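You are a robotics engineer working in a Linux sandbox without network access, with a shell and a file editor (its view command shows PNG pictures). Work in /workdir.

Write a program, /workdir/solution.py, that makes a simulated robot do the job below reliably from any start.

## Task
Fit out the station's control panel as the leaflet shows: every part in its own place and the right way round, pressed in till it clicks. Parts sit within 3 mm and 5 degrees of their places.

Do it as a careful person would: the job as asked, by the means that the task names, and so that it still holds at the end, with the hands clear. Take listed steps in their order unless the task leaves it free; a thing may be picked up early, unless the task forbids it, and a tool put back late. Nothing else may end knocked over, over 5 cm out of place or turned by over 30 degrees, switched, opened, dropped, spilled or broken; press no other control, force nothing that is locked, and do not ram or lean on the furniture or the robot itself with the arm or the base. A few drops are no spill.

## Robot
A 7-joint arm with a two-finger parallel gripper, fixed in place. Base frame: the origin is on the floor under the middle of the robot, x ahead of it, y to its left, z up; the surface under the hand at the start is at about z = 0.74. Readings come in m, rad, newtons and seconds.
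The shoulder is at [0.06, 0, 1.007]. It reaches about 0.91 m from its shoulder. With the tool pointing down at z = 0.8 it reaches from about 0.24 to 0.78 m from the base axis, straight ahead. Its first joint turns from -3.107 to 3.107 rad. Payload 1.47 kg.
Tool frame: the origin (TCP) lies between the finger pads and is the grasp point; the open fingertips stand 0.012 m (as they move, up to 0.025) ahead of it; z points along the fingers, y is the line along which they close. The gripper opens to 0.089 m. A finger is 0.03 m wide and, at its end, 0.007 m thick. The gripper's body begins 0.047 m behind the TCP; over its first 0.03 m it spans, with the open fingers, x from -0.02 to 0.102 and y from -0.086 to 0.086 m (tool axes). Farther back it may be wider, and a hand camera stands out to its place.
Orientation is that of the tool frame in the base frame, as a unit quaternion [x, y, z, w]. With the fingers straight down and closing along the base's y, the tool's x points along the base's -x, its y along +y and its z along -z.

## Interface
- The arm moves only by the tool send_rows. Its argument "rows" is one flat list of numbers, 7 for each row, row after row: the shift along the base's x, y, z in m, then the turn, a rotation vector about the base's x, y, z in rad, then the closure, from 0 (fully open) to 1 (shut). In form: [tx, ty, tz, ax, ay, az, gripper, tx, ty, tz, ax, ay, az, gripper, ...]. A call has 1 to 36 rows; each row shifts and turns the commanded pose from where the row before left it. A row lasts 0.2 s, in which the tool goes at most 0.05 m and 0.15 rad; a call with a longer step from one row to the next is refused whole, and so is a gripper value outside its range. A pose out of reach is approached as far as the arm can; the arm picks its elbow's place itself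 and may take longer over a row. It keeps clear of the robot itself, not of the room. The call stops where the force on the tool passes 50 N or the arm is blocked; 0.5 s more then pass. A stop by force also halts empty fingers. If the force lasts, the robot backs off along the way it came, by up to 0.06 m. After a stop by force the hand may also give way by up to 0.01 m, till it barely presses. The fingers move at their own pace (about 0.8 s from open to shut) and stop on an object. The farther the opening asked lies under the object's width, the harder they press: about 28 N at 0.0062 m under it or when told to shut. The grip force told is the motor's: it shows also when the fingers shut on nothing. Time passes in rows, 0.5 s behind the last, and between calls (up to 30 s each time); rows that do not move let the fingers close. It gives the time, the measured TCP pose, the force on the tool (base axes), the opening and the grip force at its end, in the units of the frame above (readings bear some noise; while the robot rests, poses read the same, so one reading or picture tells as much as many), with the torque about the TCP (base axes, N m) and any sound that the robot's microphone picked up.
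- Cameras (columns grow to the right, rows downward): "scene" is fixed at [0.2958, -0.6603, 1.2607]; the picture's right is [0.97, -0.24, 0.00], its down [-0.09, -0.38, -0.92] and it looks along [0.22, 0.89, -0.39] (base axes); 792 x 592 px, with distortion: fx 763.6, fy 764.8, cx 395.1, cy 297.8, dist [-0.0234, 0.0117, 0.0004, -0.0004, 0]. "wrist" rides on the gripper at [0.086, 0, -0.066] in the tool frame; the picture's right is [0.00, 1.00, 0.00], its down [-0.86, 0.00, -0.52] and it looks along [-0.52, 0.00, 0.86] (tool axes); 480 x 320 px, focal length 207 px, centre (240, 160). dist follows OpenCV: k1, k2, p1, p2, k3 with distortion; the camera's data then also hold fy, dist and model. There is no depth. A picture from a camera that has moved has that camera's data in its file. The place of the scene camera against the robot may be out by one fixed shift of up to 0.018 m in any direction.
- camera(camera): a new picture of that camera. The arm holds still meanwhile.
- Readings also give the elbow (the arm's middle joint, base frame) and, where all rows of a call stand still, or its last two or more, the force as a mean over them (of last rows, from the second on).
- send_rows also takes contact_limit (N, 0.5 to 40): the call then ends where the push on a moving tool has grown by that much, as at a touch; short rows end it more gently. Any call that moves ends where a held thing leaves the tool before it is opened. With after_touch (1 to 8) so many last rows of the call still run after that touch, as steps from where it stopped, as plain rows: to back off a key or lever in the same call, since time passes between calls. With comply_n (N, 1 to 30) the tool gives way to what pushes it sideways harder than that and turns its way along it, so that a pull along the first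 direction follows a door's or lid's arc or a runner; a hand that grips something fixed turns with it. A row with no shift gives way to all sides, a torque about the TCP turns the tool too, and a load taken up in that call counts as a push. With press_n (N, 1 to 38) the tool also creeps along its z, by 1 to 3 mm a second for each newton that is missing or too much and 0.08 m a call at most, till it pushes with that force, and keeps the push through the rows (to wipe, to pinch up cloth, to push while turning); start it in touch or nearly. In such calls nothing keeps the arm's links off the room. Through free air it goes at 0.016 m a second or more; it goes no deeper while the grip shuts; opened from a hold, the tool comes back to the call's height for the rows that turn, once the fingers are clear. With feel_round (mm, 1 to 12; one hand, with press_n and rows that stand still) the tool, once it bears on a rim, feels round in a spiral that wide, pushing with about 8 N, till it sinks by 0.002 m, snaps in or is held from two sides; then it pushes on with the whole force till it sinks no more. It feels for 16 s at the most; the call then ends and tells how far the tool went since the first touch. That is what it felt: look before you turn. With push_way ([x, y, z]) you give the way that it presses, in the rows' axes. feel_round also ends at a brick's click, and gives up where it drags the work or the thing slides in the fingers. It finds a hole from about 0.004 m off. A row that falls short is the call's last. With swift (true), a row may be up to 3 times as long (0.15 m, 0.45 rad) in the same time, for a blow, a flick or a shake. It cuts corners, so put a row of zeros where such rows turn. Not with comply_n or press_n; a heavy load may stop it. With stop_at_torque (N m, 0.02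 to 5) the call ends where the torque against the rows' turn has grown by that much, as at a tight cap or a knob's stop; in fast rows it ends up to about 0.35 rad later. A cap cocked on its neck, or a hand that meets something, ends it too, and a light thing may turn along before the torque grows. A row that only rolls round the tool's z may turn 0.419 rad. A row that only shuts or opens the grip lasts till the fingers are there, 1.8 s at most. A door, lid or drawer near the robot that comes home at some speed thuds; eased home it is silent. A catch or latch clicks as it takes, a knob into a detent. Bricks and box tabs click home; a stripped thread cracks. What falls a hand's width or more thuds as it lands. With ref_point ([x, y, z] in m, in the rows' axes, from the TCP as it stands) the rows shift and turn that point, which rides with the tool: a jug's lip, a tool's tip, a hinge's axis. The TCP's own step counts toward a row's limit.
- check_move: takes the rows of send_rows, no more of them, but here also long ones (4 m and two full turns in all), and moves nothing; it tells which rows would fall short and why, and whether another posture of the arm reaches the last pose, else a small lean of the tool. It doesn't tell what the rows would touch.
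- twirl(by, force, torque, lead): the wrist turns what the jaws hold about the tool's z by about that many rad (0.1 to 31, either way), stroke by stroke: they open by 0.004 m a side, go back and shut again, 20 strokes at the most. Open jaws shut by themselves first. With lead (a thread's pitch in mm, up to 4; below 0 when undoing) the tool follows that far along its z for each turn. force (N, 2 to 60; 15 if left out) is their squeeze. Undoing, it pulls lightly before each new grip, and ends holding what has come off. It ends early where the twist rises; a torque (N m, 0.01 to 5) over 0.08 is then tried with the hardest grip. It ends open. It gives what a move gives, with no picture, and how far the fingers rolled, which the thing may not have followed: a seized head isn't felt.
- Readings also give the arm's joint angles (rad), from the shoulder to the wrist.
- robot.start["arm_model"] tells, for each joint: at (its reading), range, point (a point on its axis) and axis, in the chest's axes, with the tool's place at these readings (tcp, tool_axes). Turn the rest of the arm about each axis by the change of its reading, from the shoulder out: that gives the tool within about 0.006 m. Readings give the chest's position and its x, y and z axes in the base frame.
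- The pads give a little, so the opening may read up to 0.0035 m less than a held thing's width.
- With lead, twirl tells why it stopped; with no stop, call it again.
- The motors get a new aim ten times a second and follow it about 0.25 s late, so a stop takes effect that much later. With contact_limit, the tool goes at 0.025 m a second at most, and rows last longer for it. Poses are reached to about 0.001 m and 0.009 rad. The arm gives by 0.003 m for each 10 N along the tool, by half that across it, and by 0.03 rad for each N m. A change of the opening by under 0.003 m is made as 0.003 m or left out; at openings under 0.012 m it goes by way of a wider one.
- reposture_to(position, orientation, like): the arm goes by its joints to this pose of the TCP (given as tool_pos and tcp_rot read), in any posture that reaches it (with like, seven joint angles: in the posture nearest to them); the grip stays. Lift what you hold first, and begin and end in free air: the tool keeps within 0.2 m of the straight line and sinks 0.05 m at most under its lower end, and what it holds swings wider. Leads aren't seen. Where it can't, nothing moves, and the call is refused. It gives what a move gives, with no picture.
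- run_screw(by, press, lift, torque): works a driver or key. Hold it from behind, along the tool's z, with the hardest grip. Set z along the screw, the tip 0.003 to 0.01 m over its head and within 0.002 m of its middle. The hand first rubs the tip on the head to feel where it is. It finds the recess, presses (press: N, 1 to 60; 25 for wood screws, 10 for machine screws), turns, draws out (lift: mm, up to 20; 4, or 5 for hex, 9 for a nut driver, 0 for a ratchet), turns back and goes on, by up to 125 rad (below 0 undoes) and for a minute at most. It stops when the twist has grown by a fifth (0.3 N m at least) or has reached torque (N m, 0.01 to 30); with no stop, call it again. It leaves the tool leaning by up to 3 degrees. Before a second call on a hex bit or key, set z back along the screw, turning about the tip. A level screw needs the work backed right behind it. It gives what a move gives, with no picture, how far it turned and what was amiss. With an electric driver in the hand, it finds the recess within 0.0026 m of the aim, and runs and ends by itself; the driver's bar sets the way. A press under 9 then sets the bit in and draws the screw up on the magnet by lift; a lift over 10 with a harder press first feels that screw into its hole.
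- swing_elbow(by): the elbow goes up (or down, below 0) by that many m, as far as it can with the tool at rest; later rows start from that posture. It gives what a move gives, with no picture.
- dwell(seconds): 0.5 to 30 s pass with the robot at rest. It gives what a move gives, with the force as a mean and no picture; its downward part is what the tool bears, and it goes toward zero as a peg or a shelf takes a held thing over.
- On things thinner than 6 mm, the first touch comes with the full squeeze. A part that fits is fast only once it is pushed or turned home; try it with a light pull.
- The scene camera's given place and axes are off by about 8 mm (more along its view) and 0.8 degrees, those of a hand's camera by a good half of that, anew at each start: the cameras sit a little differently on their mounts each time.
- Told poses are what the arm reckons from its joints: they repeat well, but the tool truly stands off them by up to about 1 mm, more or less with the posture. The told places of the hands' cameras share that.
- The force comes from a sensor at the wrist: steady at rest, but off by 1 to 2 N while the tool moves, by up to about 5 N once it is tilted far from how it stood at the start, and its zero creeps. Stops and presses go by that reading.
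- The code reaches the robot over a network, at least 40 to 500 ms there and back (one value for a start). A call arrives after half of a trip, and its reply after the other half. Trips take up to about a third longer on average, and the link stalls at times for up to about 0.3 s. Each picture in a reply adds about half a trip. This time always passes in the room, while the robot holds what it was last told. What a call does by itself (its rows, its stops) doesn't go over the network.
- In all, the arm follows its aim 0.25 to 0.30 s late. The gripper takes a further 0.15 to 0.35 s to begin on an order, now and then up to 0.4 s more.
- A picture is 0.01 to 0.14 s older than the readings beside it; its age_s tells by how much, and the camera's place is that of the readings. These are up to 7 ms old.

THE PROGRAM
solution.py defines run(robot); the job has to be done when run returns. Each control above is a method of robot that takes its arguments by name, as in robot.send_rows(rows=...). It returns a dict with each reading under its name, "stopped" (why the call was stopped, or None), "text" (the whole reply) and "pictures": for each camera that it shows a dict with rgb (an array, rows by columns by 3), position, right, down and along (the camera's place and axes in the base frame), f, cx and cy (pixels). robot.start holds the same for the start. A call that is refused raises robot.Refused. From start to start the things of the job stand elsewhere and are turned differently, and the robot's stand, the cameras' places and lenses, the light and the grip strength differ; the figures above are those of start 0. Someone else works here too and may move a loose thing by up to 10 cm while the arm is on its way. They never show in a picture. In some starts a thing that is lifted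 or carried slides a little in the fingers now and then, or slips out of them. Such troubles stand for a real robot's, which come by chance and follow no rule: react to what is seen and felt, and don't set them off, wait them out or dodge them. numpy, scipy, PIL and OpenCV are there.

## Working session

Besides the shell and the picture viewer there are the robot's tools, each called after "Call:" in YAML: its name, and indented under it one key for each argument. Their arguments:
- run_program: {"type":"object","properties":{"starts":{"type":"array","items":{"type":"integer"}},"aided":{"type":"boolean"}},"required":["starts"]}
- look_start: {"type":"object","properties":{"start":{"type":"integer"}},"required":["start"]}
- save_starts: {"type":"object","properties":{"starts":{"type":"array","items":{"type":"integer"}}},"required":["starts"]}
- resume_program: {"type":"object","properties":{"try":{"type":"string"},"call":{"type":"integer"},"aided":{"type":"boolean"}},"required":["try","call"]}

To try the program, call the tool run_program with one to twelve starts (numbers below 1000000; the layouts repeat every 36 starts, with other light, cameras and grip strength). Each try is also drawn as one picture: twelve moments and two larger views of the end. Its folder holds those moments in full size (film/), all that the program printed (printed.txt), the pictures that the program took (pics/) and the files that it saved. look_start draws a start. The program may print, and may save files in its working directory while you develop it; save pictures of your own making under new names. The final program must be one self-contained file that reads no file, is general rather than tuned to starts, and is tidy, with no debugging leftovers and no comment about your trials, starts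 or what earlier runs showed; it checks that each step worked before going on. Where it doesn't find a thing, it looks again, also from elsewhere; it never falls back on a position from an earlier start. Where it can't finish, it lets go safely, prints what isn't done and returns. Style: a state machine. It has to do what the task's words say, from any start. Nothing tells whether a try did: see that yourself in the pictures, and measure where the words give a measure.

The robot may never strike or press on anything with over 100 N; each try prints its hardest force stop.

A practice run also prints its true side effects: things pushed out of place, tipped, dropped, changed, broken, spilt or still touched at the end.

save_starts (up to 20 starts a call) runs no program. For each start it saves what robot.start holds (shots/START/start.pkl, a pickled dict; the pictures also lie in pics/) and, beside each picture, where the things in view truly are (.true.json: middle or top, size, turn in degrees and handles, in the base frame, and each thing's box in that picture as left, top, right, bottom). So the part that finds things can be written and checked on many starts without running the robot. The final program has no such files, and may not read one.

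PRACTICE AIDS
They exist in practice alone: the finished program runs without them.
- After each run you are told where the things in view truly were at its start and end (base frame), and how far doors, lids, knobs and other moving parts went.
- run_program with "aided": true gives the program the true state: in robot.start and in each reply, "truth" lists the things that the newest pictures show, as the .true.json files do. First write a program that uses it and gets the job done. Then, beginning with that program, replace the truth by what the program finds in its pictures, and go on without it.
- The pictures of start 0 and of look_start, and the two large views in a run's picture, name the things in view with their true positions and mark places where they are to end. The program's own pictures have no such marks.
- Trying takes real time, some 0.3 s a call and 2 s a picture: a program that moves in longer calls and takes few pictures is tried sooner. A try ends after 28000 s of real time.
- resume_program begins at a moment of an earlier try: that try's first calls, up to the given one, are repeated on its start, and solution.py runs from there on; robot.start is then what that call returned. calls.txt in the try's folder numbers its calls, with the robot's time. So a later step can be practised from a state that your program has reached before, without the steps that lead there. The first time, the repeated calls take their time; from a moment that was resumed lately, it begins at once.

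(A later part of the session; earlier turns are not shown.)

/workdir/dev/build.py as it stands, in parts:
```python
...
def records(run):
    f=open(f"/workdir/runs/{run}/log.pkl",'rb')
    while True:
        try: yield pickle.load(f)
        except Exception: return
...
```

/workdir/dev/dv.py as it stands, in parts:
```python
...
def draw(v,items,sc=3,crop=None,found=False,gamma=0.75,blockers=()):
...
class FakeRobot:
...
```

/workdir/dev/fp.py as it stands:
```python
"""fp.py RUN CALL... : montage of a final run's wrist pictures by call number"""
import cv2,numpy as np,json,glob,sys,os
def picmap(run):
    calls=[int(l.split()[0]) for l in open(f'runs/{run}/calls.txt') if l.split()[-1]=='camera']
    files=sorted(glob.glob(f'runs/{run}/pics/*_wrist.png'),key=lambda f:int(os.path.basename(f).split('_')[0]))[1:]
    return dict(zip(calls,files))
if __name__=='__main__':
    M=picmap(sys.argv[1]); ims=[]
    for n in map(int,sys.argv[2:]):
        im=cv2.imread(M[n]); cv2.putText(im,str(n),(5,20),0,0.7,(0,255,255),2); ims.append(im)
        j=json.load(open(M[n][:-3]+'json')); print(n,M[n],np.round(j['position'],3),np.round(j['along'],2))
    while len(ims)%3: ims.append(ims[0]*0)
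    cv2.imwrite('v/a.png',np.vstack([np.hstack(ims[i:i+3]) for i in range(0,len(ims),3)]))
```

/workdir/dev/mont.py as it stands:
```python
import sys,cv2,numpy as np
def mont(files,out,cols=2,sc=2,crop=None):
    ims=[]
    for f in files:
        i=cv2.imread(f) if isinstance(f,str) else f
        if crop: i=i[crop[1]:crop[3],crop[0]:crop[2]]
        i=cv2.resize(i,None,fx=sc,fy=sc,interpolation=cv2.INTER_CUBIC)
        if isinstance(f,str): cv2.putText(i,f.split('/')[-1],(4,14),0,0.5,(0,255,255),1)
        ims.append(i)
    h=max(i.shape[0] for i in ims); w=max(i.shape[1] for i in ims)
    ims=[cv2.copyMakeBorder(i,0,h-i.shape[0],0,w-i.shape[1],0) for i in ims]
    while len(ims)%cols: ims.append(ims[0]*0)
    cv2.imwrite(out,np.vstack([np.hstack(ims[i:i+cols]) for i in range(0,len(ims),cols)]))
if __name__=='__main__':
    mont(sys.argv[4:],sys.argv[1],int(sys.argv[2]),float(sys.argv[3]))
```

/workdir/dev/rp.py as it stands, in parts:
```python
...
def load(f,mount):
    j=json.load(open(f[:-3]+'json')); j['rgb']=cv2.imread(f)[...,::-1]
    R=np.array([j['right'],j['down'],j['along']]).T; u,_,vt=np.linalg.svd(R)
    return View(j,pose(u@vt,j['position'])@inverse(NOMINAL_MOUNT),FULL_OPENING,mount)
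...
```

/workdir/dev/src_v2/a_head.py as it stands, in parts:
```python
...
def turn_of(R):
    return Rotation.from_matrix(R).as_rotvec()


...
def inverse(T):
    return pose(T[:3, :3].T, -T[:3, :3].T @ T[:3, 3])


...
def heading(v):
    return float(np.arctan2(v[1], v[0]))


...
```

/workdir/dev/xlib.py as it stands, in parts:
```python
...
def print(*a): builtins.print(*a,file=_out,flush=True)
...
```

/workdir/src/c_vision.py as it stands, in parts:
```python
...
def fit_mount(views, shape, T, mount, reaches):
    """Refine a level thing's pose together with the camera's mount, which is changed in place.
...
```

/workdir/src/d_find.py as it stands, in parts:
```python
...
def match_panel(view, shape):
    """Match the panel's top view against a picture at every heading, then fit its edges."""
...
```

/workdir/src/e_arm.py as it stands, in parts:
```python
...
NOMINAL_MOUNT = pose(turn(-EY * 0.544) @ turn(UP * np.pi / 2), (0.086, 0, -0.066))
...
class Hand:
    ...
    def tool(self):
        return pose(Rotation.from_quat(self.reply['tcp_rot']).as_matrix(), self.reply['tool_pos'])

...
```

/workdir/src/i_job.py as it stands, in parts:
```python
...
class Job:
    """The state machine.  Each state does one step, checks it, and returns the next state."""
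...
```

```bash
cd /workdir && cat src/a_head.py src/d_find.py; cat dev/t69.py dev/rp.py dev/t66.py
```

```text
"""Fit out the control panel as its leaflet shows.

A state machine finds the panel and the loose parts with the wrist camera, by fitting box
models to its pictures.  Part by part, in the leaflet's order, it stands the part up on a
free spot of the bench, takes it from above, measures how it sits in the fingers, plugs it
in and presses it home.  Lengths are in metres, except in the shapes, which are in mm.
"""
import itertools
from collections import namedtuple

import cv2
import numpy as np
from scipy import ndimage
from scipy.spatial.transform import Rotation

MM = 0.001
BENCH_Z = 0.74
EX, EY, UP = np.eye(3)


# ---------------------------------------------------------------- poses

def unit(v):
    return v / (np.linalg.norm(v, axis=-1, keepdims=True) + 1e-12)


def turn(rotvec):
    return cv2.Rodrigues(np.asarray(rotvec, float))[0]


def turn_of(R):
    return Rotation.from_matrix(R).as_rotvec()


def pose(R=None, p=(0, 0, 0)):
    T = np.eye(4)
    if R is not None:
        T[:3, :3] = R
    T[:3, 3] = p
    return T


def inverse(T):
    return pose(T[:3, :3].T, -T[:3, :3].T @ T[:3, 3])


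def carry(T, points):
    return points @ T[:3, :3].T + T[:3, 3]


def shifted(T, by):
    """One pose or several, moved along the base's axes."""
    out = T.copy()
    out[..., :3, 3] += by
    return out


def heading(v):
    return float(np.arctan2(v[1], v[0]))


def wrap(angle):
    return (angle + np.pi) % (2 * np.pi) - np.pi


def gap_between(A, B):
    """Distance and angle between two poses."""
    cos = (np.sum(A[:3, :3] * B[:3, :3]) - 1) / 2
    return np.linalg.norm(A[:3, 3] - B[:3, 3]), np.arccos(np.clip(cos, -1, 1))



# ---------------------------------------------------------------- finding things

def match_panel(view, shape):
    """Match the panel's top view against a picture at every heading, then fit its edges."""
    cell, height = 0.005, 0.025
    x, y = np.meshgrid(np.arange(-0.17, 0.171, cell), np.arange(-0.12, 0.121, cell))
    reach, which, _ = shape.cast(UP * 5, np.c_[x.ravel(), y.ravel(), np.full(x.size, height - 5)])
    template = PALETTE[np.where(np.isfinite(reach), shape.colour[which], 0)].reshape(*x.shape, 3)
    template = cv2.GaussianBlur(template, (0, 0), 1.0)
    middle = view.onto(view.centre, BENCH_Z + height)
    x, y = np.meshgrid(*[np.arange(-0.55, 0.551, cell)] * 2)
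    grid = np.stack([x, y, 0 * x], -1)
    image, best = cv2.GaussianBlur(view.raw, (0, 0), 1.5), (-1.0, None)
    for yaw in np.radians(np.arange(0, 360, 3)):
        T = pose(turn(UP * yaw), middle)
        match = cv2.matchTemplate(sample(image, view.project(carry(T, grid))[0]), template, cv2.TM_CCOEFF_NORMED)
        _, score, _, (column, row) = cv2.minMaxLoc(match)
        if score > best[0]:
            at = grid[row + template.shape[0] // 2, column + template.shape[1] // 2]
            best = score, T @ pose(None, at - UP * height)
    T, _ = fit_edges([view], shape, best[1], (0.02, 0.02, 1e-6, 1e-6, 1e-6, 0.1), (4, 3, 2, 1.5))
    return T, best[0]


def weigh(views, shape, T, shifts=np.zeros((1, 3)), n=16):
    """The evidence for a shape at a pose, moved by each of the shifts, and how much of it is seen.

    Both are areas summed over the views, so their ratio runs from -PROOF to PROOF.
    """
    total, seen = np.zeros(len(shifts)), np.full(len(shifts), 1e-9)
    for view in views:
        points, colours, area = shape.seen_from(carry(inverse(T), view.camera[:3, 3]), n)
        if len(points):
            proof, shown = view.evidence(carry(T, points) + shifts[:, None], colours)
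            total, seen = total + area * proof.mean(1), seen + area * shown.mean(1)
    return total, seen


def resting(shape, up, yaw, at):
    """The pose of a shape on the bench with its axis up pointing upward and its middle over at."""
    other = np.roll(np.abs(up), 1)
    R = turn(UP * yaw) @ np.array([other, np.cross(up, other), up])
    return pose(R, np.array([at[0], at[1], BENCH_Z + np.abs(up) @ shape.size / 2]) - R @ shape.middle)


def upper_side(T):
    """The shape's own axis that points most nearly upward."""
    k = np.argmax(np.abs(T[2, :3]))
    return np.eye(3)[k] * np.sign(T[2, k])


def spun(shape, T, rotvec):
    return nudged(T, np.r_[0, 0, 0, rotvec], carry(T, shape.middle))


def level_grid(reach, count):
    line = np.linspace(-reach, reach, count)
    return np.array([(x, y, 0) for x in line for y in line])


def best_of(views, shape, poses, shifts, keep=1, n=16, by_pixels=False):
    """The poses, each at its best shift, that have the most evidence; by_pixels suits unknown heights."""
    found, eyes = [], np.array([view.camera[:3, 3] for view in views])
    for T in poses:
        total = weigh(views, shape, T, shifts, n)[0]
        if by_pixels:
            total /= np.square(carry(T, shape.middle) + shifts[:, None] - eyes).sum((1, 2))
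        found.append((total.max(), shifted(T, shifts[total.argmax()])))
    return [T for _, T in sorted(found, key=lambda f: -f[0])[:keep]]


def climb(views, shape, T, reach, angle, rounds=3):
    """Slide and spin a thing on the bench to where its evidence peaks."""
    for k in range(rounds):
        poses = [spun(shape, T, UP * a * angle / 2 ** k) for a in (0, -1, 1)]
        T = best_of(views, shape, poses, level_grid(reach / 2 ** k, 5), n=26)[0]
    return T


def showing(views, point, count):
    """The views that show a point best."""
    merit = []
    for view in views:
        pixel, depth = view.project(point)
        clear = depth > 0.03 and view.shows(pixel, 8) and not view.blind[int(pixel[1]), int(pixel[0])]
        merit.append(clear / np.linalg.norm(point - view.camera[:3, 3]))
    return [views[i] for i in np.argsort(merit)[::-1][:count] if merit[i] > 0]


def hints(views, colour, points, allowed, spread, count, witnesses=1):
    """Places among the allowed ones of a grid where the views show a colour that nothing known explains."""
    total, seen = np.zeros((2, np.count_nonzero(allowed)))
    for view in views:
        proof, shown = view.evidence(points[allowed], COLOUR_NAMES.index(colour))
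        total, seen = total + np.maximum(proof, 0), seen + shown
    mean = np.zeros(allowed.shape)
    mean[allowed] = total / np.maximum(seen, witnesses)
    mean = ndimage.gaussian_filter(mean, spread, mode='constant')
    peaks = (mean == ndimage.maximum_filter(mean, 5)) & (mean > 0.4)
    return points[peaks][np.argsort(-mean[peaks])[:count]]


def match_leaflet(views, panel):
    """The pose of the leaflet, which leans behind the panel, or None.  Its foot is where paper borders on bench."""
    grid = np.moveaxis(np.mgrid[-0.55:0.55:0.004, -0.2:0.2:0.004, 0:1], 0, -1)[:, :, 0]
    foot, best = np.pad(np.ones((105, 5), np.float32), ((8, 8), (5, 0)), constant_values=-1), (-np.inf, None)
    for yaw in np.radians(np.arange(-40, 41, 1.5)):
        T = panel @ pose(turn(UP * yaw), (0, 0.26, 0.005))
        paper = sum(view.evidence(carry(T, grid), COLOUR_NAMES.index('paper'))[0] for view in views)
        _, score, _, (column, row) = cv2.minMaxLoc(cv2.matchTemplate(np.float32(paper), foot, cv2.TM_CCORR))
        if score > best[0]:
            best = score, T @ pose(None, grid[row + 60, column + 5])
    sheet, slack = leaflet_shape(FILM, 297), (0.01, 0.01, 1e-5, 1e-5, 1e-5, 0.03)
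    fits = [fit_edges(views, sheet, best[1] @ pose(turn(-EX * LEAFLET_LEAN), (x, y, 0)), slack, (8, 5, 3, 2))
            for x, y in itertools.product((0, -0.012, 0.012), repeat=2)]
    T, share = max(fits, key=lambda fit: fit[1])
    note('leaflet', best[0], share, (inverse(panel) @ T)[:3, 3], heading((inverse(panel) @ T)[:3, 0]))
    return T if share > 0.6 else None


ON_BENCH = (0.004, 0.004, 0.0003, 0.002, 0.002, 0.15)
ANYHOW = (0.002, 0.002, 0.002, 0.08, 0.08, 0.08)
ATTITUDES = Rotation.random(600, random_state=0).as_matrix()
HALF_TURNS = np.vstack([np.zeros(3), np.pi * np.eye(3)])


def judge(views, shape, T):
    """The mean evidence over what is seen of a shape, and the evidence for each view."""
    total, seen = weigh(views, shape, T, n=44)
    return float(total[0] / seen[0]), float(total[0] / max(len(views), 1))


Fit = namedtuple('Fit', 'pose match share')
CLEAR_SHARE = 0.72


def fit_part(views, shape, T, blockers, slack):
    T, share = fit_edges(views, shape, T, slack, (4, 2.5, 1.5), blockers)
    return Fit(T, judge(views, shape, T)[0], share)


def settle(views, shape, T, blockers, slack=ON_BENCH):
    """Fit a thing each of the four ways round that fill the same box; in doubt, the given way wins."""
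    fits = [fit_part(views, shape, spun(shape, T, T[:3, :3] @ half_turn), blockers, slack) for half_turn in HALF_TURNS]
    note('   ways', [round(f.share, 2) for f in fits]) if len(views) == 1 and max(f.share for f in fits[1:]) > fits[0].share else None
    return max(fits, key=lambda fit: fit.share + 0.1 * fit.match + 0.05 * (fit is fits[0])
               + 0.04 * (fit.pose[2, :3] @ T[2, :3] > 0))


def convincing(match, share):
    return (match > 1.0 and share > 0.4 and match + 2 * share > 2.3) or (match > 0.3 and share > CLEAR_SHARE)


def looks_dark(views, shape, T):
    """Whether the top of a resting thing is dark.  Its shaded sides can't tell grey from black."""
    points = carry(T, shape.middle) + level_grid(0.012, 5)
    points[:, 2] = carry(T, shape.corners)[..., 2].max()
    return np.median([sample(view.image, view.project(points[None])[0]) for view in views]) < 80


def confirms(fit, T):
    """Whether a fit bears out an expected pose; that takes less than finding a thing anew."""
    distance, angle = gap_between(fit.pose, T)
    return distance < 0.004 and angle < 0.15 and fit.match > -0.7 and fit.share > 0.55


def recognise(views, shape, T, blockers):
    """Settle a thing; where the fit is doubtful, also try it slid about, and spun or rolled by quarter turns."""
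    fits, level_axes = [settle(views, shape, T, blockers)], T[:3, :3].T[upper_side(T) == 0]
    for quarters in [UP * k for k in (0, 2, 1, 3)] + list(level_axes):
        if fits[-1].share > CLEAR_SHARE:
            break
        S = spun(shape, T, quarters * np.pi / 2)
        S = shifted(S, UP * (BENCH_Z - carry(S, shape.corners)[..., 2].min()))
        fits.append(settle(views, shape, climb(views, shape, S, 0.009, 0.15, rounds=4), blockers))
    return max(fits, key=lambda fit: fit.share + 0.15 * min(fit.match - fits[0].match, 0.5) + 0.08 * (fit is fits[0]))


def tumble(views, shape, middle, blockers):
    """Fit a thing that may lie at any height and tilt, with its middle near a point."""
    cube, turns = np.indices((3, 3, 3)).reshape(3, -1).T - 1.0, np.vstack([np.zeros(3), np.eye(3), -np.eye(3)])

    def improved(T, rotvecs, reach):
        return best_of(views, shape, [spun(shape, T, r) for r in rotvecs], cube * reach, n=24, by_pixels=True)[0]

    poses, fits = [pose(R, middle - R @ shape.middle) for R in ATTITUDES], []
    for T in best_of(views, shape, poses, cube * 0.15 * shape.size.max(), keep=6, n=13, by_pixels=True):
        T = improved(T, HALF_TURNS @ T[:3, :3].T, 0.004)
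        for scale in 1, 1, 1, 0.6, 0.4, 0.25:
            T = improved(T, turns * 0.17 * scale, 0.003 * scale)
        fits.append(fit_part(views, shape, T, blockers, ANYHOW))
    return settle(views, shape, max(fits, key=lambda fit: fit.share + 0.15 * fit.match).pose, blockers, ANYHOW)


def print_uppermost(views, shape, T):
    """A card's pose, turned end for end if the views show its print at the bottom end."""
    band = np.array([[(x, 0, z) for x in np.arange(-8, 8.1, 0.5)] for z in np.arange(4, 11, 0.5)]) * MM
    inks = np.zeros(2)
    for view, k in itertools.product(views, range(2)):
        points = carry(T, shape.middle + band * (1, -1)[k])
        if abs(unit(points[0, 0] - view.camera[:3, 3]) @ T[:3, 1]) > 0.4:
            shade = sample(view.image, view.project(points)[0])[..., 0]
            inks[k] += np.percentile(shade, 75) - np.percentile(shade, 10)
    note('ink', inks)
    return spun(shape, T, T[:3, 1] * np.pi) if inks[1] > 1.3 * inks[0] else T


IN_HAND = (0.0003, 0.0002, 0.002, 0.005, 0.04, 0.005)


def find_slide(view, shape, held):
    """A held thing's new pose in the tool frame if the picture shows that it has slid, else None.

    The farther from the expected pose a fit starts, the more clearly it has to win.
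    """
    T, closing = view.tool @ held, view.tool[:3, 1]
    level = unit(np.cross(closing, UP))
    axes = np.array([level, closing, np.cross(level, closing)]).T

    def fit(S):
        S, share = fit_edges([view], shape, S, IN_HAND, (4, 2.5, 1.5, 1.5), on_bench=False, axes=axes)
        return Fit(S, judge([view], shape, S)[0], share)

    def near(S, reach, angle, count, keep, n):
        poses = [spun(shape, S, closing * a) for a in np.linspace(-angle, angle, count)]
        return best_of([view], shape, poses, level_grid(reach, count) @ axes[:, [0, 2, 1]].T, keep, n, by_pixels=True)

    fits = [(fit(shifted(T, -UP * by)), bonus) for by, bonus in ((0, 0.28), (0.004, 0.18), (0.008, 0.18))]
    if max(found.share for found, _ in fits) < 0.65:
        starts = [shifted(T, -UP * by) for by in np.arange(0.012, 0.55 * shape.size.max(), 0.004)]
        starts += [near(S, 0.003, 0.08, 5, 1, 30)[0] for S in near(T, 0.032, 1.1, 17, 6, 24)]
        fits += [(fit(S), 0) for S in starts]
    (S, _, share), _ = max(fits, key=lambda f: f[0].share + 0.1 * f[0].match + f[1])
    points = Outline(view, shape, S).points
    note('grip?', [round(f[0].share, 2) for f in fits]) if share < 0.48 else None
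    if share < 0.48 or not len(points):
        return None
    moved = np.linalg.norm(view.project(carry(S, points))[0] - view.project(carry(T, points))[0], axis=1).mean()
    note('grip', moved, 1000 * (carry(S, shape.middle) - carry(T, shape.middle)) @ axes, np.degrees(turn_of(S[:3, :3] @ T[:3, :3].T) @ closing), [round(f[0].share, 2) for f in fits], 'SLID' * bool(moved > 2.2))
    return inverse(view.tool) @ S if moved > 2.2 else None
from rp import *
import dv
def note(*a):
    if a[0] in('leaflet','calibrate','survey','panel'): print(' '.join(str(np.round(x,4)) if not isinstance(x,str) else x for x in a))
dv.note=note
job,M=replay(sys.argv[1],'032_start109')
d=inverse(NOMINAL_MOUNT)@job.hand.mount
print('mount',1000*d[:3,3],np.degrees(turn_of(d[:3,:3])),'panel',job.scene.panel[:3,3],np.degrees(heading(job.scene.panel[:3,0])))
"""offline replay of a final run's first pictures"""
from dv import *
from fp import picmap
from t62 import light,upto
def load(f,mount):
    j=json.load(open(f[:-3]+'json')); j['rgb']=cv2.imread(f)[...,::-1]
    R=np.array([j['right'],j['down'],j['along']]).T; u,_,vt=np.linalg.svd(R)
    return View(j,pose(u@vt,j['position'])@inverse(NOMINAL_MOUNT),FULL_OPENING,mount)
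def replay(run,like):
    st=next(records(like))[2]; job=Job(FakeRobot(st)); M=picmap(run); it=iter(M.values())
    job.travel=job.rise=lambda *a:None; job.hand.reposture=lambda *a:True
    job.hand.picture=lambda:load(next(it),job.hand.mount)
    s=job.find_panel
    while s.__name__!='choose': s=s()
    return job,M
from rp import *
import dv
out=[]
def note(*a):
    if a[0] in('leaflet','calibrate','survey'): out.append(' '.join(str(np.round(x,3)) if not isinstance(x,str) else x for x in a))
dv.note=note
for run in sys.argv[1:]:
    out.clear(); t=time.time()
    try: job,M=replay(run,'032_start109')
    except Exception as e: print(run,'ERR',repr(e)); continue
    print(run,out,round(time.time()-t))
```

```bash
cd /workdir && cat src/b_shapes.py | sed -n 1,201p
```

```text
# ---------------------------------------------------------------- shapes

COLOURS = {
    'bench': (122, 140, 155), 'floor': (32, 31, 36), 'black': (14, 17, 22), 'coal': (32, 35, 39),
    'grey': (128, 131, 132), 'white': (200, 203, 196), 'green': (25, 135, 58), 'red': (180, 28, 22),
    'blue': (20, 88, 175), 'orange': (205, 120, 20), 'amber': (205, 108, 18), 'purple': (95, 45, 142),
    'yellow': (200, 172, 10), 'steel': (170, 174, 177), 'plate': (170, 173, 175), 'duct': (160, 162, 164),
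    'rail': (150, 145, 130), 'rack': (44, 54, 62), 'gold': (205, 168, 62), 'socket': (30, 68, 155),
    'beige': (135, 135, 122), 'paper': (190, 190, 178),
}
COLOUR_NAMES = list(COLOURS)
PALETTE = np.array(list(COLOURS.values()), np.float32)
FILM = 0.06
LEAFLET_LEAN = np.radians(30)
BAYS = ((-83, 42), (-39, 42), (-2, 28), (28, 28), (58, 28), (86, 24))
RELAY_X, FUSE_X = (-122, -80, -38, 4), (56, 90, 124)
RELAY_PINS = ((-7.6, -9.8), (7.6, -9.8), (-5, 9.8), (5, 9.8))
RACK_Y, RAIL_Y, CROWN_Y = 38, -60, 5
BAY_FLOOR, RELAY_TOP, FUSE_FLOOR, CARD_FLOOR = 25.5, 37.5, 28.5, 4


def box(x, y, z, colour, bevel=0.0):
    """One box from three ranges; a single number is a width about zero."""
    ranges = [sorted(r) if np.ndim(r) else (-r / 2, r / 2) for r in (x, y, z)]
    return [(*np.transpose(ranges), colour, bevel)]


def about(middle, width):
    return middle - width / 2, middle + width / 2


def walls(x, y, outer, inner, z, colour):
    """The four walls of a pocket centred on x, y."""
    out = []
    for s in (-1, 1):
        out += box((x + s * inner[0] / 2, x + s * outer[0] / 2), about(y, outer[1]), z, colour)
        out += box(about(x, inner[0]), (y + s * inner[1] / 2, y + s * outer[1] / 2), z, colour)
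    return out


def grown(boxes, by):
    return [(lo - by, hi + by, *rest) for lo, hi, *rest in boxes]


def moved_boxes(boxes, by):
    return [(lo + by, hi + by, *rest) for lo, hi, *rest in boxes]


class Shape:
    """A rigid thing made of coloured boxes, with points spread along its edges."""

    def __init__(self, boxes, spacing=1.5):
        self.boxes = boxes
        self.lo = np.array([b[0] for b in boxes]) * MM
        self.hi = np.array([b[1] for b in boxes]) * MM
        self.colour = np.array([COLOUR_NAMES.index(b[2]) for b in boxes])
        self.bounds = np.array([self.lo.min(0), self.hi.max(0)])
        self.middle = self.bounds.mean(0)
        self.size = self.bounds[1] - self.bounds[0]
        self.bulky = np.flatnonzero((self.hi - self.lo).min(1) > 0.9 * MM)
        self.corners = np.where(np.indices((2, 2, 2)).reshape(3, 8).T, self.hi[:, None], self.lo[:, None])
        points, axes, owners, sides = [], [], [], []
        for i, (lo, hi) in enumerate(zip(self.lo, self.hi)):
            size, inset = hi - lo, boxes[i][3] * MM
            for axis, s1, s2 in itertools.product(range(3), (-1, 1), (-1, 1)):
                side = np.roll([0, s1, s2], axis)
                if size[axis] < 1.5 * MM or np.any((size < 0.2 * MM) & (side < 0)):
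                    continue
                n = max(1, int(size[axis] / (spacing * MM)) - 1)
                along = (np.arange(n) - (n - 1) / 2) * spacing * MM
                points.append((lo + hi) / 2 + side * (size / 2 - inset) + np.outer(along, np.eye(3)[axis]))
                axes += [axis] * n
                owners += [i] * n
                sides += [side] * n
        self.edge_point = np.vstack(points)
        self.edge_axis, self.edge_owner, self.edge_side = np.array(axes), np.array(owners), np.array(sides)

    def keep_edges_near(self, point, radius):
        near = np.linalg.norm(self.edge_point - point, axis=1) < radius
        self.edge_point, self.edge_axis = self.edge_point[near], self.edge_axis[near]
        self.edge_owner, self.edge_side = self.edge_owner[near], self.edge_side[near]
        return self

    def cast(self, origin, rays):
        """For each ray: where along it the shape is first met (inf for never), which box, which axis."""
        step = (1 / np.where(np.abs(rays) < 1e-9, 1e-9, rays)).astype(np.float32)
        lo, hi = (self.lo - origin).astype(np.float32), (self.hi - origin).astype(np.float32)
        enter, leave = 0, np.inf
        for k in range(3):
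            a, b = np.outer(step[:, k], lo[:, k]), np.outer(step[:, k], hi[:, k])
            enter, leave = np.maximum(enter, np.minimum(a, b)), np.minimum(leave, np.maximum(a, b))
        enter[enter >= leave] = np.inf
        first = enter.argmin(1)
        axis = np.minimum(lo[first] * step, hi[first] * step).argmax(1)
        return enter[np.arange(len(rays)), first], first, axis

    def seen_from(self, eye, n):
        """Surface points spread evenly over the outline, their colours, and the outline's area."""
        ahead = unit(self.middle - eye)
        side = unit(np.cross(ahead, (0.38, 0.53, 0.76)))
        frame = np.array([side, np.cross(ahead, side)])
        spans = 1.1 * np.abs(frame) @ self.size
        grid = (np.indices((n, n)).reshape(2, -1).T + 0.5) / n - 0.5
        rays = self.middle - eye + (grid * spans) @ frame
        reach, which, _ = self.cast(eye, rays)
        hit = np.isfinite(reach)
        return eye + rays[hit] * reach[hit, None], self.colour[which[hit]], spans.prod() * hit.mean()


def module_shape(width, top, colour, crown):
    out = box(width, 50, (8, top), colour, 0.25) + box(width - 6, 44, (0, 8), 'black')
    out += box(width - 3.4, (-24, -17), (top, top + FILM), 'black' if colour == 'white' else 'white')
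    for z in np.arange(16, top - 7, 5):
        out += box(width - 8, (25, 25 + FILM), about(z, 1.6), 'black')
    if crown == 'socket':
        out += walls(0, CROWN_Y, (17.8, 35.8), (12.6, 30.6), (top, top + 6), 'black')
    elif crown == 'slot':
        out += walls(0, CROWN_Y, (31, 10), (25, 3.6), (top, top + 10.5), 'steel')
    return Shape(out)


def terminal_shape(colour):
    out = box(16, 34, (6, 24), colour, 0.2) + box(12, 30, (0, 6), colour)
    for y in np.arange(-12.5, 13, 5):
        out += box(about(4, 3.8), about(y, 3.4), (24, 24 + FILM), 'black')
        out += box(about(-3.5, 3.3), about(y, 3.3), (24, 24.3), 'steel')
    return Shape(out, 1.2)


def relay_shape():
    out = box(22, 28, (11, 43.3), 'orange', 0.4) + box(22, 28, (7, 11), 'black', 0.2)
    out += box(10, (-12, -5), (43.3, 44), 'blue')
    for x, y in RELAY_PINS:
        out += box(about(x, 2), about(y, 2), (0, 7), 'steel')
    return Shape(out, 1.2)


def fuse_shape(colour):
    return Shape(box(15, 30, (7, 25), colour, 0.25) + box(11, 26, (0, 7), 'black'), 1.2)


def card_shape():
    return Shape(box(24, 3, (0, 32), 'yellow'), 1.2)


def holder_shape(with_card):
    out = box(54, 20, (0, CARD_FLOOR), 'black') + walls(0, 0, (31, 10), (25, 3.6), (CARD_FLOOR, 12), 'black')
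    return Shape(out + (box(24, 3, (CARD_FLOOR, CARD_FLOOR + 32), 'yellow') if with_card else []))


def leaflet_shape(thickness, height):
    """The sheet, with z up its slope and y into its back."""
    return Shape(box(420, (0, thickness), (0, height), 'paper'), 5)


def panel_shape():
    out = box(310, (-104.3, 105.7), (9, 12), 'plate') + box((-134, 130), (84, 104), (12, 30), 'duct')
    out += box(290, about(RACK_Y, 35), (12, 19.5), 'rail') + box(290, about(RAIL_Y, 35), (12, 19.5), 'rail')
    left, right, top = -105, 99, BAY_FLOOR + 8
    out += box((-107, 101), about(RACK_Y, 56), (19.5, BAY_FLOOR), 'rack')
    for s in (-1, 1):
        out += box((left, right), (RACK_Y + s * 22.3, RACK_Y + s * 26), (BAY_FLOOR, top), 'rack')
    ends = [left] + [x + s * (w - 5.4) / 2 for x, w in BAYS for s in (-1, 1)] + [right]
    for a, b in zip(ends[::2], ends[1::2]):
        out += box((a, b), about(RACK_Y, 44.6), (BAY_FLOOR, top), 'rack')
    for x, _ in BAYS:
        out += box(about(x, 6.3), about(RACK_Y, 28.5), (BAY_FLOOR, BAY_FLOOR + FILM), 'gold')
    for x in (-112.8, 106.8):
        out += box(about(x, 10.2), about(RACK_Y, 44), (19.5, 35.5), 'duct')
    for x in RELAY_X:
        out += box(about(x, 28.5), about(RAIL_Y, 61.5), (19.5, 27.5), 'socket')
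        out += box(about(x, 28.5), about(RAIL_Y, 29), (27.5, RELAY_TOP), 'socket')
        for u, v in RELAY_PINS:
            out += box(about(x + u, 3.7), about(RAIL_Y + v, 3.7), (RELAY_TOP, RELAY_TOP + FILM), 'black')
    for x in FUSE_X:
        out += box(about(x, 19), about(RAIL_Y, 58), (19.5, FUSE_FLOOR), 'beige')
        out += walls(x, RAIL_Y, (17.8, 32.8), (11.6, 26.6), (FUSE_FLOOR, FUSE_FLOOR + 7), 'beige')
    return Shape(out, 2.0)


def fingertip_reach(opening):
    """How far the fingertips stand ahead of the TCP at this opening."""
    return np.sqrt(0.055 ** 2 - (opening / 2 - 0.009) ** 2) - 0.030


def finger_boxes(opening):
    w, tip = opening / MM / 2, fingertip_reach(opening) / MM
    out = []
    for s in (-1, 1):
        for x, y, z in ((31, (0, 7.5), (38, 0)), (18, (7, 13), (42, 8)), (30, (0, 20), (56, 38)),
                        (30, (0, 34), (72, 52)), (30, (0, 51), (92, 66))):
            out += box(x, (s * (w + y[0]), s * (w + y[1])), (tip - z[0], tip - z[1]), 'black')
    return out


def body_boxes():
    """The gripper's housing, the camera on its stalk, and the flange."""
    return (box(48, 104, (-60, -47), 'white') + box(62, 104, (-85, -60), 'white')
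            + box(76, 104, (-195, -85), 'white') + box((-57, -32), 34, (-124, -84), 'black')
            + box((74, 113), 26, (-104, -68), 'black') + box((36, 90), 14, (-132, -88), 'black'))
```

```bash
cd /workdir && cat > dev/t70.py <<'EOF'
from rp import *
import dv
def note(*a):
    if a[0] in('leaflet','calibrate','survey','panel'): print(' '.join(str(np.round(x,4)) if not isinstance(x,str) else x for x in a))
dv.note=note
run=sys.argv[1]
st=next(records('032_start109'))[2]; job=Job(FakeRobot(st)); M=picmap(run); it=iter(M.values())
print(list(M.items())[:16])
views=[load(f,job.hand.mount) for f in list(M.values())[:15]]
for v in views: print(np.round(v.tool[:3,3],3), np.round(v.tool[:3,2],2))
T,score=match_panel(views[0],job.scene.panel_shape); print(T[:3,3],np.degrees(heading(T[:3,0])),score)
EOF
python dev/t70.py 034_start137; ls runs/034_start137 | head -20; cat runs/034_start137/printed.txt; head -30 runs/034_start137/calls.txt | cut -c1-150; cat dev/dv.py | head -80
```

```text
[(4, 'runs/034_start137/pics/005_wrist.png'), (6, 'runs/034_start137/pics/008_wrist.png'), (13, 'runs/034_start137/pics/016_wrist.png'), (15, 'runs/034_start137/pics/019_wrist.png'), (17, 'runs/034_start137/pics/021_wrist.png'), (19, 'runs/034_start137/pics/024_wrist.png'), (21, 'runs/034_start137/pics/026_wrist.png'), (23, 'runs/034_start137/pics/029_wrist.png'), (25, 'runs/034_start137/pics/032_wrist.png'), (27, 'runs/034_start137/pics/034_wrist.png'), (29, 'runs/034_start137/pics/037_wrist.png'), (31, 'runs/034_start137/pics/039_wrist.png'), (34, 'runs/034_start137/pics/043_wrist.png'), (36, 'runs/034_start137/pics/047_wrist.png'), (38, 'runs/034_start137/pics/049_wrist.png'), (40, 'runs/034_start137/pics/052_wrist.png')]
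[0.502 0.138 1.109] [ 0.33  0.1  -0.94]
[0.145 0.599 0.929] [ 0.05  0.34 -0.94]
[0.321 0.632 0.92 ] [ 0.19  0.44 -0.88]
[0.272 0.419 0.929] [ 0.15  0.31 -0.94]
[0.514 0.442 0.929] [ 0.25  0.24 -0.94]
[0.492 0.2   0.929] [ 0.31  0.14 -0.94]
[0.705 0.249 0.92 ] [ 0.45  0.17 -0.88]
[0.692 0.052 0.929] [ 0.35  0.03 -0.94]
[0.532 0.38  0.869] [ 0. -0. -1.]
[0.414 0.496 0.853] [ 0.32 -0.3  -0.9 ]
[0.489 0.416 0.868] [ 0. -0. -1.]
[0.567 0.338 0.854] [-0.28  0.33 -0.9 ]
[0.453 0.458 0.869] [-0.  0. -1.]
[0.725 0.393 0.919] [ 0.41  0.25 -0.88]
[0.466 0.652 0.92 ] [ 0.25  0.41 -0.88]
[0.5056 0.431  0.74  ] -45.195503469127175 0.680353045463562
calls.txt
film
film.png
pics
printed.txt
solution.py
Not fitted: power module, processor module, input module, analogue module, terminal block of the power module, terminal block of the input module, terminal block of the analogue module, memory card, relay 1, relay 2, relay 3, relay 4, purple fuse carrier, yellow fuse carrier, white fuse carrier
1 1.5 s send_rows
2 5.5 s reposture_to
3 6.9 s send_rows
4 7.4 s camera
5 13.5 s send_rows
6 14.0 s camera
7 15.7 s swing_elbow
8 17.0 s swing_elbow
9 18.4 s swing_elbow
10 19.8 s swing_elbow
11 21.1 s swing_elbow
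12 23.8 s send_rows
13 24.3 s camera
14 27.5 s send_rows
15 28.0 s camera
16 31.2 s send_rows
17 31.8 s camera
18 34.9 s send_rows
19 35.5 s camera
20 38.8 s send_rows
21 39.2 s camera
22 42.2 s send_rows
23 42.7 s camera
24 49.0 s send_rows
25 49.5 s camera
26 52.3 s send_rows
27 52.8 s camera
28 57.1 s send_rows
29 57.6 s camera
30 62.0 s send_rows
import sys,pickle,json,time,glob,os
sys.path.insert(0,'/workdir/dev')
from mont import mont
def note(*a): print(*[np.round(x,3).tolist() if isinstance(x,(float,np.ndarray,np.floating,tuple)) else x for x in a])
for _f in sorted(glob.glob('/workdir/src/*.py')): exec(compile(open(_f).read(),_f,'exec'))
np.set_printoptions(suppress=True,precision=4,linewidth=170)
def mkview(r,mount,cam='wrist'):
    st=r.get('state',r); p=r['pictures'][cam]
    if cam=='scene':
        p=dict(p); K=np.array([[p['f'],0,p['cx']],[0,p['fy'],p['cy']],[0,0,1]]); K2=K.copy(); K2[1,1]=p['f']
        p['rgb']=cv2.undistort(p['rgb'],K,np.array(p['dist']),None,K2)
    return View(p,pose(Rotation.from_quat(st['tcp_rot']).as_matrix(),st['tool_pos']),st['gripper_width'],mount)
def draw(v,items,sc=3,crop=None,found=False,gamma=0.75,blockers=()):
    im=cv2.resize((255*(np.clip(v.raw,0,255)/255)**gamma).astype(np.uint8)[...,::-1],None,fx=sc,fy=sc,interpolation=cv2.INTER_CUBIC); im=np.ascontiguousarray(im); P=[]
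    for sh,T in items:
        o=Outline(v,sh,T,blockers)
        if not len(o.points): continue
        px=v.project(carry(T,o.points))[0]; P.append(px)
        o.search(T,2); e=o.errors(T)[0]
        for q,ee,tr in zip(px,e,o.trust):
            cv2.circle(im,tuple(int(round(a)) for a in (q+.5)*sc-.5),1 if sc>2 else 0,(0,255,0) if abs(ee)<0.7 and tr>0.1 else (255,0,255),-1)
    if crop and P:
        c=(np.vstack(P).min(0)+np.vstack(P).max(0))/2*sc; im=cv2.getRectSubPix(im,(crop,crop),(float(round(c[0]))+.5,float(round(c[1]))+.5))
    return im
def fit_dims(groups,shape,iters=(3,2,2,1.5,1.5),free_mount=None,on_bench=True):
    """groups: list of [views,T]; frees all box faces; returns lo,hi offsets"""
    B=len(shape.lo); N=6*B+6*len(groups)+6
    tot=np.zeros(6*B)
    for reach in iters:
        H=np.zeros((N,N)); g=np.zeros(N)
        for gi,(views,T) in enumerate(groups):
            for v in views:
                o=Outline(v,shape,T,(),on_bench)
                if len(o.points)<5: continue
                o.search(T,reach); e,w_,gr=o.errors(T); w=o.trust*robust(e,1.2*reach)
                J=np.zeros((len(e),N)); gl=gr@T[:3,:3]; side=shape.edge_side[o.index]; ow=shape.edge_owner[o.index]
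                for k in range(3):
                    m=np.flatnonzero(side[:,k]!=0); J[m,ow[m]*6+k+3*(side[m,k]>0)]=gl[m,k]
                J[:,6*B+6*gi:6*B+6*gi+6]=np.c_[gr,np.cross(w_-T[:3,3],gr)]
                if free_mount is not None:
                    lo=carry(inverse(v.camera),w_); lg=gr@v.camera[:3,:3]; J[:,-6:]=np.c_[-lg,-np.cross(lo,lg)]
                H+=J.T@(J*w[:,None]); g+=J.T@(w*e)
        info=np.diag(H)[:6*B].copy()
        pr=np.r_[np.full(6*B,1/0.002**2),np.full(N-6*B,1/0.05**2)]
        if free_mount is not None:
            for gi in range(len(groups)): pr[6*B+6*gi+2:6*B+6*gi+5]=1e14
        g[:6*B]+=pr[:6*B]*tot
        s=-np.linalg.solve(H+np.diag(pr),g); tot+=s[:6*B]; d=s[:6*B].reshape(B,2,3)
        thin=(shape.hi-shape.lo)<0.2*MM; d[:,0][thin]=d[:,1][thin]
        shape.lo+=d[:,0]; shape.hi+=d[:,1]
        sd=shape.edge_side; shape.edge_point+=np.where(sd<0,d[shape.edge_owner,0],0)+np.where(sd>0,d[shape.edge_owner,1],0)
        for gi,gp in enumerate(groups): gp[1]=nudged(gp[1],s[6*B+6*gi:6*B+6*gi+6],gp[1][:3,3])
        if free_mount is not None: free_mount[:]=free_mount@pose(turn(s[-3:]),s[-6:-3])
    sg=(1/np.sqrt(info+1)).reshape(B,2,3)
    for b in range(B):
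        print(b,COLOUR_NAMES[shape.colour[b]],' | '.join(' '.join(f'{a[b,k]*1000:7.2f}'+('?' if sg[b,j,k]>0.0004 else ' ') for j,a in enumerate((shape.lo,shape.hi))) for k in range(3)))
from build import records
_W=open('/workdir/dev/wrap.py').read(); exec(_W[_W.index('def _restore'):_W.index('def mark')])
def mark(*a): pass
_RC={}
def recs(run):
    if run not in _RC: _RC[run]=list(records(run))
    return _RC[run]
class FakeRobot:
    class Refused(Exception): pass
    def __init__(s,st): s.start=st
def at(run,n,kind='pic'):
    """job and view at picture n (or job at state n)"""
    R=recs(run); job=Job(FakeRobot(R[0][2])); r=[r for r in R if r[0]==kind and r[1]<=n][-1]; _restore(job,r[3])
    if run[:3]<='011': job.hand.mount[:],job.scene.panel=recal(run)
    if kind!='pic': return job
    v=View(r[2]['wrist'],job.hand.tool,job.hand.opening,job.hand.mount); job.scene.prepare(v); return job,v
def tool_of(r): return pose(Rotation.from_quat(r['tcp_rot']).as_matrix(),r['tool_pos'])
_CAL={}
def recal(run):
    if run not in _CAL:
        R=recs(run); s=[r for r in R if r[0]=='state' and r[2]=='choose'][0][3]; m=NOMINAL_MOUNT@s['mount']
        V=[View(r[2]['wrist'],tool_of(r[3]['reply']),0.0888,m) for r in R if r[0]=='pic' and 3<r[1]<28]
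        _CAL[run]=m,fit_mount(V,panel_shape(),s['scene']['panel'],m,(3,2,2,1.5,1.5))[0]
    return _CAL[run]
```

```bash
cd /workdir && cat > dev/t70.py <<'EOF'
from rp import *
import dv
run=sys.argv[1]
st=next(records('032_start109'))[2]; job=Job(FakeRobot(st)); M=picmap(run); m=job.hand.mount; sh=job.scene.panel_shape
views=[load(f,m) for f in list(M.values())[:13]]
T,score=match_panel(views[0],sh); print(T[:3,3],np.degrees(heading(T[:3,0])),score)
def show(T,share):
    d=inverse(NOMINAL_MOUNT)@m
    print('share %.2f'%share,'mount',1000*d[:3,3],np.degrees(turn_of(d[:3,:3])),'panel',T[:3,3],np.degrees(heading(T[:3,0])))
ims=[draw(views[0],[(sh,T)],sc=2),draw(views[4],[(sh,T)],sc=2)]
for r in (8, 6, 5, 4, 3, 3):
    T,share=fit_mount(views[:8],sh,T,m,(r,)); show(T,share)
ims+=[draw(views[4],[(sh,T)],sc=2)]
for r in (6, 4, 3, 2, 2, 1.5):
    T,share=fit_mount(views[1:],sh,T,m,(r,)); show(T,share)
ims+=[draw(views[10],[(sh,T)],sc=2)]
cv2.imwrite('v/a.png',np.vstack([np.hstack(ims[:2]),np.hstack(ims[2:])]))
EOF
rm -f v/a.png; python dev/t70.py 034_start137; python dev/t70.py 034_start136 2>&1 | tail -13; python dev/t70.py 034_start137 >/dev/null
```

```text
[0.5056 0.431  0.74  ] -45.195503469127175 0.680353045463562
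share 0.45 mount [ 7.8183 -3.3429 -3.0831] [-0.1326 -0.5042  0.0601] panel [0.5106 0.4303 0.74  ] -45.36061650788917
share 0.51 mount [ 8.3284 -5.1656 -4.8798] [-0.2842 -0.6005 -0.0071] panel [0.5113 0.4316 0.74  ] -45.25631893176111
share 0.54 mount [ 6.4632 -6.385  -6.1046] [-0.3595 -0.5242 -0.1294] panel [0.5109 0.4334 0.74  ] -45.09951571921824
share 0.56 mount [ 5.0255 -7.0546 -6.8908] [-0.4025 -0.4285 -0.1802] panel [0.5106 0.4345 0.74  ] -45.015449126701064
share 0.59 mount [ 4.3286 -7.3824 -7.522 ] [-0.3788 -0.3172 -0.1533] panel [0.511  0.4348 0.74  ] -45.03809253193773
share 0.60 mount [ 3.8315 -7.723  -7.8474] [-0.3842 -0.2713 -0.1657] panel [0.5112 0.4352 0.74  ] -45.01872743930565
share 0.31 mount [ 4.6418 -7.0039 -8.5336] [-0.3267 -0.361  -0.2767] panel [0.5108 0.4352 0.74  ] -44.922630205051846
share 0.34 mount [ 5.0867 -6.3352 -8.9443] [-0.253  -0.3735 -0.2498] panel [0.5106 0.4351 0.74  ] -44.93356344522864
share 0.36 mount [ 5.0763 -5.7798 -9.4245] [-0.1944 -0.315  -0.215 ] panel [0.5105 0.4351 0.74  ] -44.96602216754394
share 0.39 mount [ 4.6127 -5.7833 -9.4235] [-0.1987 -0.1847 -0.1743] panel [0.5105 0.4351 0.7393] -44.97208742140162
share 0.40 mount [ 4.4696 -5.6558 -9.2474] [-0.1821 -0.1271 -0.1547] panel [0.5105 0.4351 0.7388] -44.98986054630678
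share 0.41 mount [ 4.3041 -5.4966 -8.8933] [-0.1634 -0.0891 -0.131 ] panel [0.5104 0.435  0.7383] -45.00591315183544
[0.4324 0.4323 0.74  ] -45.13772769769548 0.6952866315841675
share 0.58 mount [-1.5206 -0.0073  2.7122] [ 0.0843  0.1082 -0.1235] panel [0.4324 0.4317 0.74  ] -45.02707407019487
share 0.73 mount [-0.2294  1.2375  4.4748] [ 0.2325 -0.0084 -0.0727] panel [0.4327 0.4304 0.74  ] -45.06348229806014
share 0.78 mount [-0.0552  1.4912  4.9198] [ 0.2599 -0.0661 -0.0846] panel [0.4326 0.4304 0.74  ] -45.04567969676925
share 0.81 mount [-0.0938  1.4206  5.0583] [ 0.2408 -0.0988 -0.0969] panel [0.4324 0.4306 0.74  ] -45.020450463275466
share 0.83 mount [-0.1248  1.32    5.1417] [ 0.218  -0.1175 -0.103 ] panel [0.4323 0.4307 0.74  ] -45.01611454113928
share 0.83 mount [-0.1324  1.3123  5.1594] [ 0.2136 -0.1199 -0.1043] panel [0.4323 0.4307 0.74  ] -45.013609214773425
share 0.75 mount [-0.1615  1.4587  5.065 ] [ 0.1968 -0.0944 -0.115 ] panel [0.4321 0.4305 0.74  ] -45.036183681956004
share 0.78 mount [-0.0696  1.5497  5.092 ] [ 0.2138 -0.1165 -0.1074] panel [0.4321 0.4305 0.74  ] -45.045104812177826
share 0.79 mount [-0.0225  1.533   5.1117] [ 0.2067 -0.1292 -0.1032] panel [0.4321 0.4305 0.74  ] -45.049770584694706
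share 0.80 mount [0.0101 1.6939 4.8444] [ 0.2224 -0.1357 -0.1061] panel [0.4321 0.4305 0.7403] -45.0524001384542
share 0.80 mount [0.0149 1.6978 4.8392] [ 0.2227 -0.1368 -0.1059] panel [0.4321 0.4305 0.7403] -45.05348536724468
share 0.80 mount [0.0249 1.7244 4.8338] [ 0.2293 -0.1376 -0.1057] panel [0.4321 0.4305 0.7403] -45.05763917000746
```

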